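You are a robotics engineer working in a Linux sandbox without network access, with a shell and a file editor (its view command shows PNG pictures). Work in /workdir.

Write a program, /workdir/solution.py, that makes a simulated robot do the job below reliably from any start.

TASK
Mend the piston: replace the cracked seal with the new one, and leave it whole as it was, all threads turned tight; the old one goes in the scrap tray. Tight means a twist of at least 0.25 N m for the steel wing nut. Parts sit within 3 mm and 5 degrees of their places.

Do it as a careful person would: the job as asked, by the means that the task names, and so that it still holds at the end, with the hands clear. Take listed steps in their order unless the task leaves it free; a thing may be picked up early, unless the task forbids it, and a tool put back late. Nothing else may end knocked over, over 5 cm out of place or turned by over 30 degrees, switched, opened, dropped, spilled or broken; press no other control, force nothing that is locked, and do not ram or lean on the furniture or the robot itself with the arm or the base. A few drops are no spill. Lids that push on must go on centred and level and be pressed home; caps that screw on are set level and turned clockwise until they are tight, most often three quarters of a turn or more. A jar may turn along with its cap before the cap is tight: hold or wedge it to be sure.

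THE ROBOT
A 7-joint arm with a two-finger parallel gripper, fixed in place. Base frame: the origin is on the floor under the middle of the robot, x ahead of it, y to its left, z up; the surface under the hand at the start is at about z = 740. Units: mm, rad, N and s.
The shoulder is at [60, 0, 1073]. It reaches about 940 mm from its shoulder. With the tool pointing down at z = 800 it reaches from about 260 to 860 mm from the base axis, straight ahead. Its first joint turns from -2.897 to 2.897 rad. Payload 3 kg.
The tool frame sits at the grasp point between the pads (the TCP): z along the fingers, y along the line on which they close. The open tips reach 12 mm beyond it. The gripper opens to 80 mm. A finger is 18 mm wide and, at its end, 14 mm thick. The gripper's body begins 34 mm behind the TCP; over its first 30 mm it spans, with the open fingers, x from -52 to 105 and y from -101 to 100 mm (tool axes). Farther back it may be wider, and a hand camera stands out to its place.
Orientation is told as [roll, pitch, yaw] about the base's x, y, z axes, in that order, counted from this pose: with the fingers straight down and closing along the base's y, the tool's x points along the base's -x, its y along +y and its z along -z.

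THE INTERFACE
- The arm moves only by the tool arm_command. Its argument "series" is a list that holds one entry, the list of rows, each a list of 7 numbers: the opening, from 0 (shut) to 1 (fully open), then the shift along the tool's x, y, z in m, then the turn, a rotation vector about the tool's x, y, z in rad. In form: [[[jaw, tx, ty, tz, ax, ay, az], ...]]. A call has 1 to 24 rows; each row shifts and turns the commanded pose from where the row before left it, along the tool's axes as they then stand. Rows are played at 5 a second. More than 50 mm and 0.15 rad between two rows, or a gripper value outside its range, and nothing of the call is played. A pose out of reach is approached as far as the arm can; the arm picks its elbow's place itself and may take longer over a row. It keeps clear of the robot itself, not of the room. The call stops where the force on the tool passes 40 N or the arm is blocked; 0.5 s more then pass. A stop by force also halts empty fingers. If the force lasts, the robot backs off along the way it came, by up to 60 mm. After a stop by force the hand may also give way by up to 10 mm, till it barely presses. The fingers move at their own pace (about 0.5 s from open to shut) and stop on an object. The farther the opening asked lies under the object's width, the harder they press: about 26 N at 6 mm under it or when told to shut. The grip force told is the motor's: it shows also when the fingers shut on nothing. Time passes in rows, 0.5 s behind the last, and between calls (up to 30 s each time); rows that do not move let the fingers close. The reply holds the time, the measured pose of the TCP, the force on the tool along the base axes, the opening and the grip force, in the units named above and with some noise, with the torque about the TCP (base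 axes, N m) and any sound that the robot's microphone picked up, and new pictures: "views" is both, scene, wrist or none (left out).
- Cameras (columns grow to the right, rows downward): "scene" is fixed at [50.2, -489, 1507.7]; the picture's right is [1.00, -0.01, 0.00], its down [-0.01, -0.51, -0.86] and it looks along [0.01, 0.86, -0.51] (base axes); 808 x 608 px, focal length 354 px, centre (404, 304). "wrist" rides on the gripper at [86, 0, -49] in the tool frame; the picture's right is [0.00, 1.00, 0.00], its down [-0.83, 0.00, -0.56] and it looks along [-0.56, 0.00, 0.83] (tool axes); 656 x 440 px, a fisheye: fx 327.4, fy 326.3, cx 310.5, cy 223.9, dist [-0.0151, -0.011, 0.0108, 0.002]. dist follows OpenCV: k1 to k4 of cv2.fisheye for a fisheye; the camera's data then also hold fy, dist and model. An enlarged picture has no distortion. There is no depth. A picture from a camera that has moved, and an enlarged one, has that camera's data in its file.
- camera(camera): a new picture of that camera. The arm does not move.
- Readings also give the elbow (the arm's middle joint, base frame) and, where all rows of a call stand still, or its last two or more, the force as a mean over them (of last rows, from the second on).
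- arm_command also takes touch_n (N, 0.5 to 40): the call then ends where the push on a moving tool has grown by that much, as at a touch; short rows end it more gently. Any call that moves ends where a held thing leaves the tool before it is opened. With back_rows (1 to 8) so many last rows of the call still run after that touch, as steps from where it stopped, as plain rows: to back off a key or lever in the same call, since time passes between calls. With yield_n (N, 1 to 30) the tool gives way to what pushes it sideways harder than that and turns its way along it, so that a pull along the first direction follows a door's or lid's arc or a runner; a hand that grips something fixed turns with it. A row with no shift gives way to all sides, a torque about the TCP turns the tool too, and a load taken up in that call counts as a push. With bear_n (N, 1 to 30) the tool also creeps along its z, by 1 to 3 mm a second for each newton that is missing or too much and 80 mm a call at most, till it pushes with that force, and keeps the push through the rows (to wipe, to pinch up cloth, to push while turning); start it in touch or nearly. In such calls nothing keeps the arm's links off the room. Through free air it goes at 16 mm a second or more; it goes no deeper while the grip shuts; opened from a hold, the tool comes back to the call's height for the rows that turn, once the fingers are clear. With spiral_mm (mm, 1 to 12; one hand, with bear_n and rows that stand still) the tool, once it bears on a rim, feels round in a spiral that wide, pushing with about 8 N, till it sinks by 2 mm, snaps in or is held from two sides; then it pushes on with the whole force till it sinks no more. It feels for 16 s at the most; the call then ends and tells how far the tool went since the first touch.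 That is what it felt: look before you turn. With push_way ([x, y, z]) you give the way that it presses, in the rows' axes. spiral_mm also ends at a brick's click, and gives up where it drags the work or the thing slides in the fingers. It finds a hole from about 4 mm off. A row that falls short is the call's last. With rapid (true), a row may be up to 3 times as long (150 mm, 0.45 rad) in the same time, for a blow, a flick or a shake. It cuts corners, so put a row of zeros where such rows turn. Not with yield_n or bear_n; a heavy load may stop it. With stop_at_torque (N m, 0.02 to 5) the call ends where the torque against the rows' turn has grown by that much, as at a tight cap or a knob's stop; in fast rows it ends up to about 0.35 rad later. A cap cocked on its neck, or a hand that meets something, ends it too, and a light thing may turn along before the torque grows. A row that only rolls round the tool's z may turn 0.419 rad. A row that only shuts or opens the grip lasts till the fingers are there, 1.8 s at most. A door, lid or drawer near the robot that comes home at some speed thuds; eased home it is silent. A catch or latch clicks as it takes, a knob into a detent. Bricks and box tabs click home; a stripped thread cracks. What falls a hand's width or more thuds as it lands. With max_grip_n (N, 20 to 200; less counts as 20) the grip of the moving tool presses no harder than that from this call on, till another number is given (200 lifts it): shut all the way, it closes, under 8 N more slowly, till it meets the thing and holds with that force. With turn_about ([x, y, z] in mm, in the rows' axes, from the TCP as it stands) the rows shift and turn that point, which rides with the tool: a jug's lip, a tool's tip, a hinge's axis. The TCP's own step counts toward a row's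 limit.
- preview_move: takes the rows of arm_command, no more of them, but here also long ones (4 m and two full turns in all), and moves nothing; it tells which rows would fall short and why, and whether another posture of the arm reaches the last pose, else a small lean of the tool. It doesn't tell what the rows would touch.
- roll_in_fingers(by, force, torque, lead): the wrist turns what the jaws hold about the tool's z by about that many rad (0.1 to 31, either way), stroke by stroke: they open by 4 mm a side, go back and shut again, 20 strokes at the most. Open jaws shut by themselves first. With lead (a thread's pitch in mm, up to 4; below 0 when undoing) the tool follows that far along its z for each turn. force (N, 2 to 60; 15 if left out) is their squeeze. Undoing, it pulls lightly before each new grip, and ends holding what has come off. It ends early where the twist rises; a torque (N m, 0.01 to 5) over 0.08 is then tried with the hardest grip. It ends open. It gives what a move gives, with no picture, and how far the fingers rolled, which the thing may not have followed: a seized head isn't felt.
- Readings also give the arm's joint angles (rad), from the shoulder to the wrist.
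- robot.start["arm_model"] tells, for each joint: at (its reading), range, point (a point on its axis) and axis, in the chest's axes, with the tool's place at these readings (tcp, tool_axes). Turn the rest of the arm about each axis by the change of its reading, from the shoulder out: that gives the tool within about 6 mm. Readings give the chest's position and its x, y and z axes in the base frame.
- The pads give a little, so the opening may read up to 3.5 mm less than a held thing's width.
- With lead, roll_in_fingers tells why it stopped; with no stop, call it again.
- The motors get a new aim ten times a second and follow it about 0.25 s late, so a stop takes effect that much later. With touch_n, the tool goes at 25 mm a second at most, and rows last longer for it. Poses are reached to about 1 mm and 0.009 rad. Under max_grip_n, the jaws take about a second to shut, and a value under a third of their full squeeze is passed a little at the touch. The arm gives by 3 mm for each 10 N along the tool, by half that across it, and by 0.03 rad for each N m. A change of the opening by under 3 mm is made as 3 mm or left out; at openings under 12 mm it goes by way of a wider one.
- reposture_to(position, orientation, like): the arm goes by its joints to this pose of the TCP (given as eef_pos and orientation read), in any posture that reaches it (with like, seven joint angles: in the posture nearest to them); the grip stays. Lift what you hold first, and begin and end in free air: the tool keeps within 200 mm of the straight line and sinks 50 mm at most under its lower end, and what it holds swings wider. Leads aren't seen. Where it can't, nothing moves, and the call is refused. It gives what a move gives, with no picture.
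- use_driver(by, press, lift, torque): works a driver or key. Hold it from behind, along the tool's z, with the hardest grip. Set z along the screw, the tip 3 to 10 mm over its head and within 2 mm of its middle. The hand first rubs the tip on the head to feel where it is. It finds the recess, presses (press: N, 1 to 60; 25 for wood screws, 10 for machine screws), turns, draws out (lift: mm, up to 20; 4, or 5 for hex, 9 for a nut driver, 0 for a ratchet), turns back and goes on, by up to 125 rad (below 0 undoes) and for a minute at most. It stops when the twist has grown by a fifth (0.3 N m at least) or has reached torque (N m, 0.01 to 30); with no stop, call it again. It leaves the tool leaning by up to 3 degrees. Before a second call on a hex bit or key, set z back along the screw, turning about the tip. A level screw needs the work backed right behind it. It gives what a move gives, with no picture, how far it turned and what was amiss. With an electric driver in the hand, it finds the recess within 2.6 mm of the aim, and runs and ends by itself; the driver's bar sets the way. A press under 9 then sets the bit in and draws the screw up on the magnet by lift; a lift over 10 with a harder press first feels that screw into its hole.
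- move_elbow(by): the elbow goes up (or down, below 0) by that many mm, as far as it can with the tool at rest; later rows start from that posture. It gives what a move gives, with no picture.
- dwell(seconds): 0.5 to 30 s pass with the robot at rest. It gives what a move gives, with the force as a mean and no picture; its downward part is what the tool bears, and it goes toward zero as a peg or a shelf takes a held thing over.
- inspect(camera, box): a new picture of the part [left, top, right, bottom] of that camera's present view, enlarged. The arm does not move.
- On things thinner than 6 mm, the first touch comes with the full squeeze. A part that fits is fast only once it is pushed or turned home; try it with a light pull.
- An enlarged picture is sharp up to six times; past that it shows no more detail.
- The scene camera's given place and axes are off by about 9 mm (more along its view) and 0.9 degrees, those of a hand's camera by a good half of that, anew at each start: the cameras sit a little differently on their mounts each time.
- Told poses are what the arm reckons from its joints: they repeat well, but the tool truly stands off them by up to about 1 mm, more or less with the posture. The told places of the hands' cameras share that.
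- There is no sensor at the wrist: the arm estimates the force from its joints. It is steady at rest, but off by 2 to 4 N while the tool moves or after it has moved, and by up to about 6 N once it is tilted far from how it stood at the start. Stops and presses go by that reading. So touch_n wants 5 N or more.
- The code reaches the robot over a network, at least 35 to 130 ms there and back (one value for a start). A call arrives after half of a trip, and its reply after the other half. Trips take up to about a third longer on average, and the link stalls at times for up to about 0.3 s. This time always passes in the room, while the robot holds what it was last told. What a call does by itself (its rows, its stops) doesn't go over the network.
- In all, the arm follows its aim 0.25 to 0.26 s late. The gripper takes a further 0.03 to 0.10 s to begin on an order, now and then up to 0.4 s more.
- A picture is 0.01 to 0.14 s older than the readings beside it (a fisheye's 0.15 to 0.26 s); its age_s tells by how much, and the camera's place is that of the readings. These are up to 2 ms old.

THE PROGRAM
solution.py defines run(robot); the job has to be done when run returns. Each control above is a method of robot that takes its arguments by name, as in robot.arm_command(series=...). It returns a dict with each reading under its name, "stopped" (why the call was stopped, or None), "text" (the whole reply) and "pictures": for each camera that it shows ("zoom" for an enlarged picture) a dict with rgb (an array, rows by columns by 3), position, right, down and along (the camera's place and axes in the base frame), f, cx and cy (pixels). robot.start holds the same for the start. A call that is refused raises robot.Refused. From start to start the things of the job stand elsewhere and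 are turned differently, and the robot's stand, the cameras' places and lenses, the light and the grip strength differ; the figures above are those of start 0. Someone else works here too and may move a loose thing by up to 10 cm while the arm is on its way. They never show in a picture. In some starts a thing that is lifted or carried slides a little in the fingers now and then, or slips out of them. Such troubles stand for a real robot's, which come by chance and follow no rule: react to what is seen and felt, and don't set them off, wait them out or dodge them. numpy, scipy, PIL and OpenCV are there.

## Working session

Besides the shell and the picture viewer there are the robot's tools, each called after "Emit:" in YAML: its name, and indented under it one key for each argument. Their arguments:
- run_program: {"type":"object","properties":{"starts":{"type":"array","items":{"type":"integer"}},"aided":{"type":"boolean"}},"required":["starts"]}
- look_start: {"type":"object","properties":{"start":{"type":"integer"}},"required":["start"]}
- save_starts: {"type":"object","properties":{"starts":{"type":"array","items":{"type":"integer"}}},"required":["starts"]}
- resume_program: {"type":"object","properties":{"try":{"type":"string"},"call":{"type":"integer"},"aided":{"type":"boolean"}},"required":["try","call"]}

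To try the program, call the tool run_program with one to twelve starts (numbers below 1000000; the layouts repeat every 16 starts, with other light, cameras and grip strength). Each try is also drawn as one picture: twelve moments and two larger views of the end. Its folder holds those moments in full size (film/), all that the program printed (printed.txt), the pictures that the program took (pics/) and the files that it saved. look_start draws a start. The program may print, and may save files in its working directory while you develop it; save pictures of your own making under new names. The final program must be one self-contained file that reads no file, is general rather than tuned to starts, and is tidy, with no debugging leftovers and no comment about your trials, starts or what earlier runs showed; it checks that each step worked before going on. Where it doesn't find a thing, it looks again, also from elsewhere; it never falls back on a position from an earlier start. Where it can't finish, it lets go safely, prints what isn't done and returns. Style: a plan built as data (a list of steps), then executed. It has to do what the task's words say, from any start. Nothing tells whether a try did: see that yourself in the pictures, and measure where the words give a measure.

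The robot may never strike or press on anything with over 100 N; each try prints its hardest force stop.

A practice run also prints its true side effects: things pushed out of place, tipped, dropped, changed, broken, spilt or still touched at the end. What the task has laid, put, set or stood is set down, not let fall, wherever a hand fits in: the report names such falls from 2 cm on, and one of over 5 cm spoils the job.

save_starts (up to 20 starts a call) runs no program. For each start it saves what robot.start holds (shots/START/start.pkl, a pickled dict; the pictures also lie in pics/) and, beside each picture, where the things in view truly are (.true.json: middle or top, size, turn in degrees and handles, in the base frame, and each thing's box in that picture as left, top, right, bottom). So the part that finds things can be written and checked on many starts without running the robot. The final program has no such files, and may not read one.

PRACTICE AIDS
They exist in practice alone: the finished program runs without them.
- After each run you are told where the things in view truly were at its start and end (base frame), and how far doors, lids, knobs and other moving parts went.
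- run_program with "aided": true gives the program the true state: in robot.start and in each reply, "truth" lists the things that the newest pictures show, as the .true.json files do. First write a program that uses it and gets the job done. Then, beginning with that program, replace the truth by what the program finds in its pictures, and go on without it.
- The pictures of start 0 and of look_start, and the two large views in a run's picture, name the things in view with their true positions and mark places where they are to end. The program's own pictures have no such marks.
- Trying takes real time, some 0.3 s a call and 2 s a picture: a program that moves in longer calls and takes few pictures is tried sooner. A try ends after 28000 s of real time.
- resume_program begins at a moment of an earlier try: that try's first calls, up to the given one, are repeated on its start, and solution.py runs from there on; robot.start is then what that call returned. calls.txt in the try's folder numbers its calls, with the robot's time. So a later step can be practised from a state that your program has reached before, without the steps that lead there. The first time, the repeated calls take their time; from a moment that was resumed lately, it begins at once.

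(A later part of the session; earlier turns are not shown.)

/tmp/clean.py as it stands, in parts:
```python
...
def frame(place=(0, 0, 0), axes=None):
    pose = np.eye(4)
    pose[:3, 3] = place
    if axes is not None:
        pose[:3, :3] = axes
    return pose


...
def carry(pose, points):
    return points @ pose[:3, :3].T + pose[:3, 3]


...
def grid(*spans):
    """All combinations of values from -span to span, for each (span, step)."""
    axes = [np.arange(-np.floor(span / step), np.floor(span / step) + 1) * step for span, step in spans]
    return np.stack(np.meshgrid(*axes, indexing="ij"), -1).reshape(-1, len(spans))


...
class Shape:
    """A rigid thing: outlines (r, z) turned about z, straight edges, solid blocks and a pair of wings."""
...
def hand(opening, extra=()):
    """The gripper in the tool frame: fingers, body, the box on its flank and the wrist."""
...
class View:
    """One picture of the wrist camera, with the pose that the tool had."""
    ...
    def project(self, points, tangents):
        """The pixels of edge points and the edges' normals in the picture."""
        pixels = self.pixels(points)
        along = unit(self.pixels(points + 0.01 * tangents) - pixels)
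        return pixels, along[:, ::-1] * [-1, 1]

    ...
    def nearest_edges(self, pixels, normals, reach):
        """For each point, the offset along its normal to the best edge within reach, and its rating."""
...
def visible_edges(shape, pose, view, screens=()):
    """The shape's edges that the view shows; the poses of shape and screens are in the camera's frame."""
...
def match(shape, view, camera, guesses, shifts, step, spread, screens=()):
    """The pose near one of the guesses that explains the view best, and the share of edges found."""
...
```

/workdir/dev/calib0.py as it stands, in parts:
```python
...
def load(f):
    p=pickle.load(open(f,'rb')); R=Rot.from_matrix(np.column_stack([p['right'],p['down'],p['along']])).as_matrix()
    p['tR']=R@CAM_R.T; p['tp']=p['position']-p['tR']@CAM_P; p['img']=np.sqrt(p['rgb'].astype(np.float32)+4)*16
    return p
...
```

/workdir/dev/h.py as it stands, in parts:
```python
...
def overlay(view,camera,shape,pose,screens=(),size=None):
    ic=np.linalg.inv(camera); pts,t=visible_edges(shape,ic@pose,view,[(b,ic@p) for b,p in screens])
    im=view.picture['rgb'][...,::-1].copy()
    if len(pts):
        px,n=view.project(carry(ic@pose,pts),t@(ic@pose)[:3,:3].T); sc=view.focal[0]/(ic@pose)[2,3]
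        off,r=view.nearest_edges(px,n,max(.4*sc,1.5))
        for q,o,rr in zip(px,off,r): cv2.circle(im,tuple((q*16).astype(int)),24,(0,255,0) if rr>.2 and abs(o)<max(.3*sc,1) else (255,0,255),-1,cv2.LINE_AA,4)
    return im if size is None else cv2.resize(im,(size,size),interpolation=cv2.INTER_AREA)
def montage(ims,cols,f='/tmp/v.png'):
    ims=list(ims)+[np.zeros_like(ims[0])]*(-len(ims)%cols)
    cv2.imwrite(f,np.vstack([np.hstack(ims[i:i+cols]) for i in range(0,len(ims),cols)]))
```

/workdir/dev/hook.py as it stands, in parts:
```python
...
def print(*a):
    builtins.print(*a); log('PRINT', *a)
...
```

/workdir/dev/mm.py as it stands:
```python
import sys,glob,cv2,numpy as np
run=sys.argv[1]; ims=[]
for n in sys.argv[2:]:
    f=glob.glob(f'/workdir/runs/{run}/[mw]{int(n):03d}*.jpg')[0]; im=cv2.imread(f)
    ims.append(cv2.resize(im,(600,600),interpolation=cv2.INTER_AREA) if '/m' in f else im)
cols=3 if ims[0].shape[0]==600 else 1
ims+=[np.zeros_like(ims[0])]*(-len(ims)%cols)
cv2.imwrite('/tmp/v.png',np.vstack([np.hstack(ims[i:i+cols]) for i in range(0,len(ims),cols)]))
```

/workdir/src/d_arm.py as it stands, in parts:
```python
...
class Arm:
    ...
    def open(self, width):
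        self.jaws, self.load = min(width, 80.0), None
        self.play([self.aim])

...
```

```bash
cd /workdir; python3 dev/mm.py 011_start11 48 50 51 70 75 76 77 79 89; grep -A22 "476.4   match 076" runs/011_start11/log.txt | cut -c1-170
```

```text
 476.4   match 076_piston3 [680.5  -99.76 816.11] yaw 90.1 tilt 0.0 share 0.64 moved [ 0.44 -0.19  0.01] cpu 0.4
 476.4       TRUE steel wing nut [681.0, -99.0, 894.0] 109.0 1
 476.4       #377 1  [681.5, -99.7, 894.9] [0.009, -0.009, -1.117] F [0.1, -0.7, 1.7] Tz 0.06 o 21.1 
 477.8       TRUE steel wing nut [681.0, -99.0, 884.0] 109.0 1
 477.8       #378 3  [681.3, -99.8, 884.5] [0.007, -0.009, -1.117] F [-0.5, 0.3, 1.2] Tz 0.07 o 21.1 
 479.0       TRUE steel wing nut [680.0, -99.0, 894.0] 108.0 1
 479.0       #379 1  [680.3, -99.4, 894.4] [0.016, -0.004, -1.122] F [-0.8, -0.3, 0.5] Tz 0.15 o 21.1 
 480.0       TRUE steel wing nut [681.0, -99.0, 885.0] 108.0 1
 480.0       #380 3  [680.8, -100.0, 885.2] [0.016, -0.004, -1.122] F [-1.0, 0.3, 0.8] Tz 0.18 o 21.1 
 482.4   match 077_nut [680.28 -98.7  871.11] yaw 116.1 tilt 2.7 share 0.43 moved [-0.38  0.94 -0.14] cpu 0.3
 482.4   match 078_nut [ 681.03 -100.67  869.9 ] yaw 115.3 tilt 2.6 share 0.40 moved [-3.05  6.15 -3.56] cpu 0.6
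 482.4 PRINT Trouble: the wing nut is not clear in the fingers.
 482.4 recover 
 482.4       TRUE steel wing nut [681.0, -99.0, 920.0] 108.0 1
 482.4       #384 2  [680.6, -99.7, 920.4] [0.014, -0.004, -1.122] F [-0.2, 0.3, 0.6] Tz -0.1 o 21.1 
 485.8   match 079_nut [680.81 -99.94 905.49] yaw 115.9 tilt 3.0 share 0.46 moved [ 0.37 -0.59 -0.95] cpu 0.2
 485.8   match 080_nut [ 679.67 -103.28  906.52] yaw 116.3 tilt 27.7 share 0.44 moved [-4.19  3.25 -2.15] cpu 0.5
 485.8 PRINT Trouble: the wing nut is not clear in the fingers.
 485.8 recover 
 485.8   match 081_nut [680.79 -99.92 905.52] yaw 115.9 tilt 2.9 share 0.45 moved [ 0.22 -0.18 -0.83] cpu 0.2
 485.8   match 082_nut [ 679.74 -103.4   906.48] yaw 116.5 tilt 27.9 share 0.43 moved [-4.24  3.51 -2.09] cpu 0.5
 485.8 PRINT Trouble: the wing nut is not clear in the fingers.
 485.8 recover 
```

View /tmp/v.png

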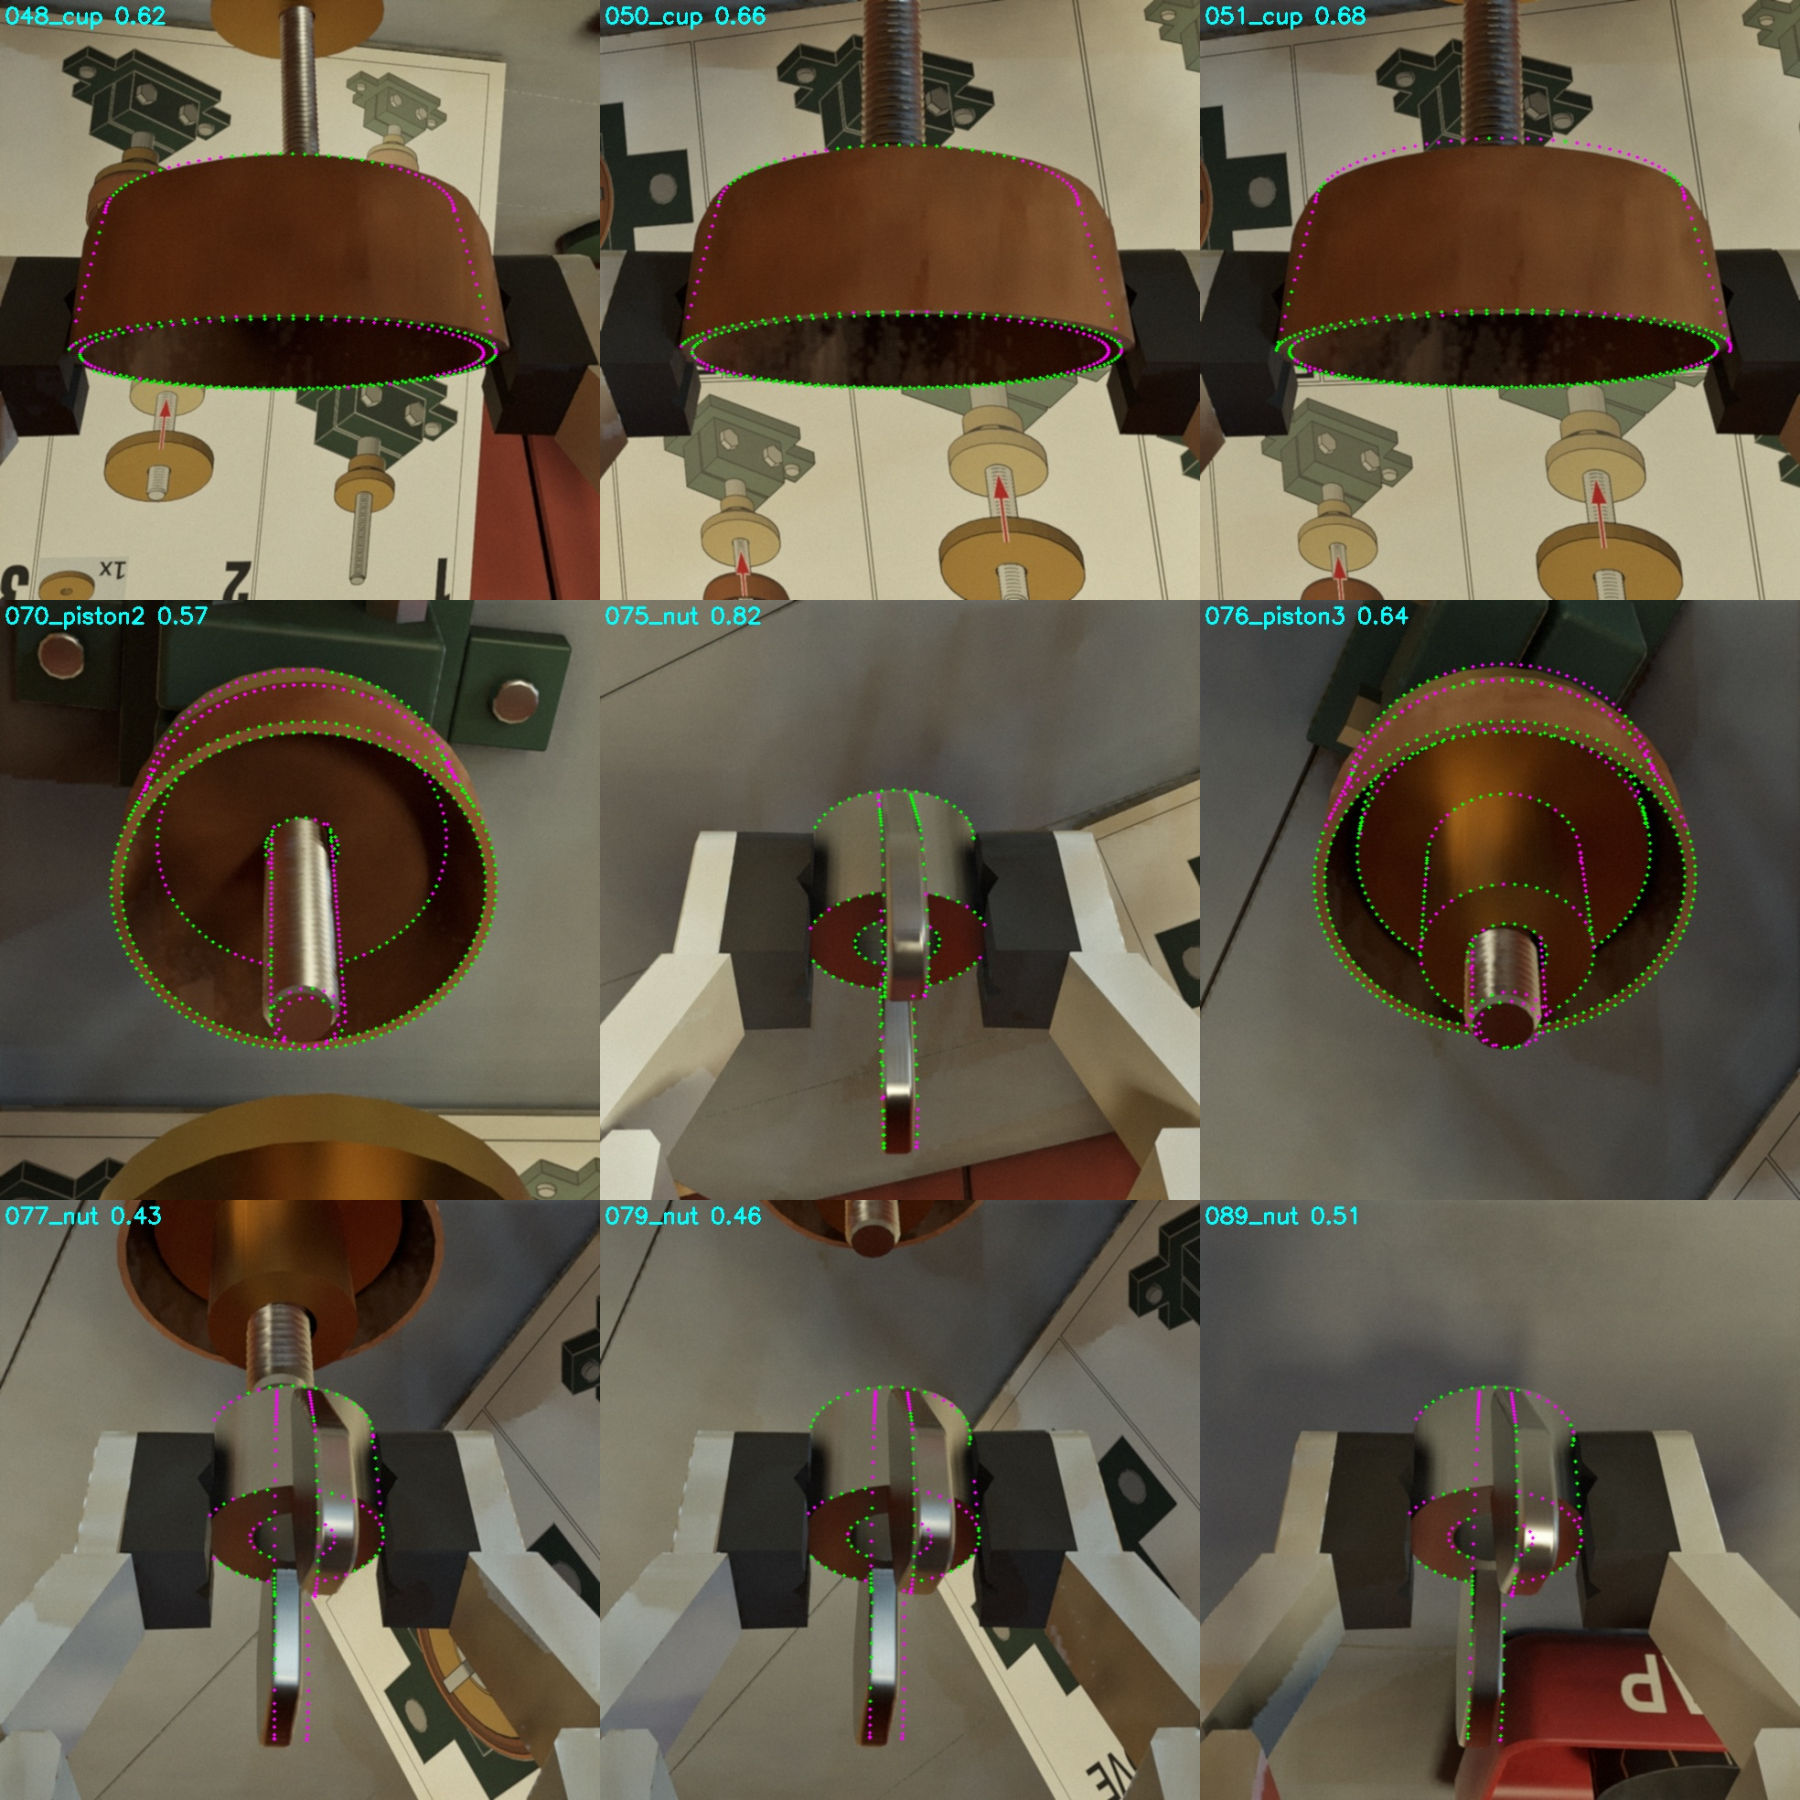

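```bash
cd /workdir; cat >> dev/h.py <<'E'
def lm(run,n):
    d=pickle.load(open(glob.glob(f'/workdir/runs/{run}/[mw]{n:03d}*.pkl')[0],'rb'))
    d['view']=View(dict(d['picture'],rgb=cv2.imdecode(d['png'],1)),d['tool']); return d
E
cat > dev/t9.py <<'E'
exec(open('/workdir/dev/h.py').read())
data=[]
for run,n in (('011_start11',51),('011_start11',65),('011_start11',43),('011_start11',42),('011_start2',37),('011_start2',66),('011_start2',75)):
    d=lm(run,n); data.append([d['view'],d['pose'],d['opening'],d['camera']])
data[0][1]=frame([677.4,-99.2,870.8])
make=lambda p:Shape([[(5.75,0),(p[0],0),(p[1],p[2]),(p[3],19),(p[4],19),(p[5],4),(5.75,4)]]); names='base kink kz rim rimin floor'.split()
p=np.array([25.95,27.2,4,28.4,26.85,22.85])
for it in range(4):
    for d in data: d[1],q=match(make(p),d[0],d[3],[d[1]],grid((1,.5),(1,.5),(1,.5)),.5,[1,1,1,.02,.02,0],[(hand(d[2]),d[0].tool)])
    def score(p):
        s=[]
        for v,g,op,cam in data:
            ic=np.linalg.inv(cam); pts,t=visible_edges(make(p),ic@g,v,[(hand(op),ic@v.tool)])
            px,n=v.project(carry(ic@g,pts),t@(ic@g)[:3,:3].T); sc=v.focal[0]/(ic@g)[2,3]
            off,r=v.nearest_edges(px,n,.6*sc); s.append(np.mean(r*np.exp(-(off/sc/.2)**2)))
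        return np.mean(s)
    for k in range(len(p)):
        ds=np.arange(-.6,.61,.1) if it<2 else np.arange(-.15,.16,.05)
        p[k]+=ds[np.argmax([score(p+d*np.eye(len(p))[k]) for d in ds])]
    print(dict(zip(names,p.round(2).tolist())),score(p),[(inv(d[0].tool)@d[1])[:3,3] for d in data])
montage([overlay(d[0],d[3],make(p),d[1],[(hand(d[2]),d[0].tool)]) for d in data[:6]],3)
E
python3 dev/t9.py
```

```text
{'base': 26.15, 'kink': 27.8, 'kz': 3.4, 'rim': 28.4, 'rimin': 26.85, 'floor': 22.95} 0.4892426960067853 [array([ 6.98, -0.09, 17.34]), array([ 6.18, -0.48, 17.77]), array([-0.18, -0.01, 19.28]), array([ 0.73, -1.3 , 59.83]), array([ 0.16,  0.1 , 18.71]), array([ 0.09,  0.02, 61.29]), array([-2.2 ,  0.24, 18.66])]
{'base': 26.15, 'kink': 28.1, 'kz': 3.8, 'rim': 28.4, 'rimin': 26.85, 'floor': 22.95} 0.5133908187550277 [array([ 7.35, -0.1 , 17.13]), array([ 5.54, -0.14, 18.14]), array([-0.04, -0.01, 19.22]), array([ 0.86, -1.3 , 59.74]), array([ 0.3 ,  0.11, 18.65]), array([ 0.35,  0.  , 61.09]), array([-2.16,  0.24, 18.65])]
{'base': 26.2, 'kink': 28.25, 'kz': 3.9, 'rim': 28.4, 'rimin': 26.85, 'floor': 22.9} 0.5241291969838027 [array([ 7.21, -0.06, 17.21]), array([ 5.49, -0.13, 18.18]), array([-0.07,  0.  , 19.23]), array([ 0.83, -1.29, 59.76]), array([ 0.19,  0.09, 18.7 ]), array([ 0.29, -0.  , 61.13]), array([-2.23,  0.24, 18.68])]
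{'base': 26.2, 'kink': 28.35, 'kz': 4.05, 'rim': 28.4, 'rimin': 26.85, 'floor': 22.9} 0.528229013072385 [array([ 7.09, -0.04, 17.27]), array([ 5.32, -0.13, 18.27]), array([-0.18,  0.  , 19.28]), array([ 0.72, -1.29, 59.85]), array([ 0.1 ,  0.1 , 18.75]), array([ 0.19,  0.  , 61.2 ]), array([-2.3 ,  0.24, 18.71])]
```

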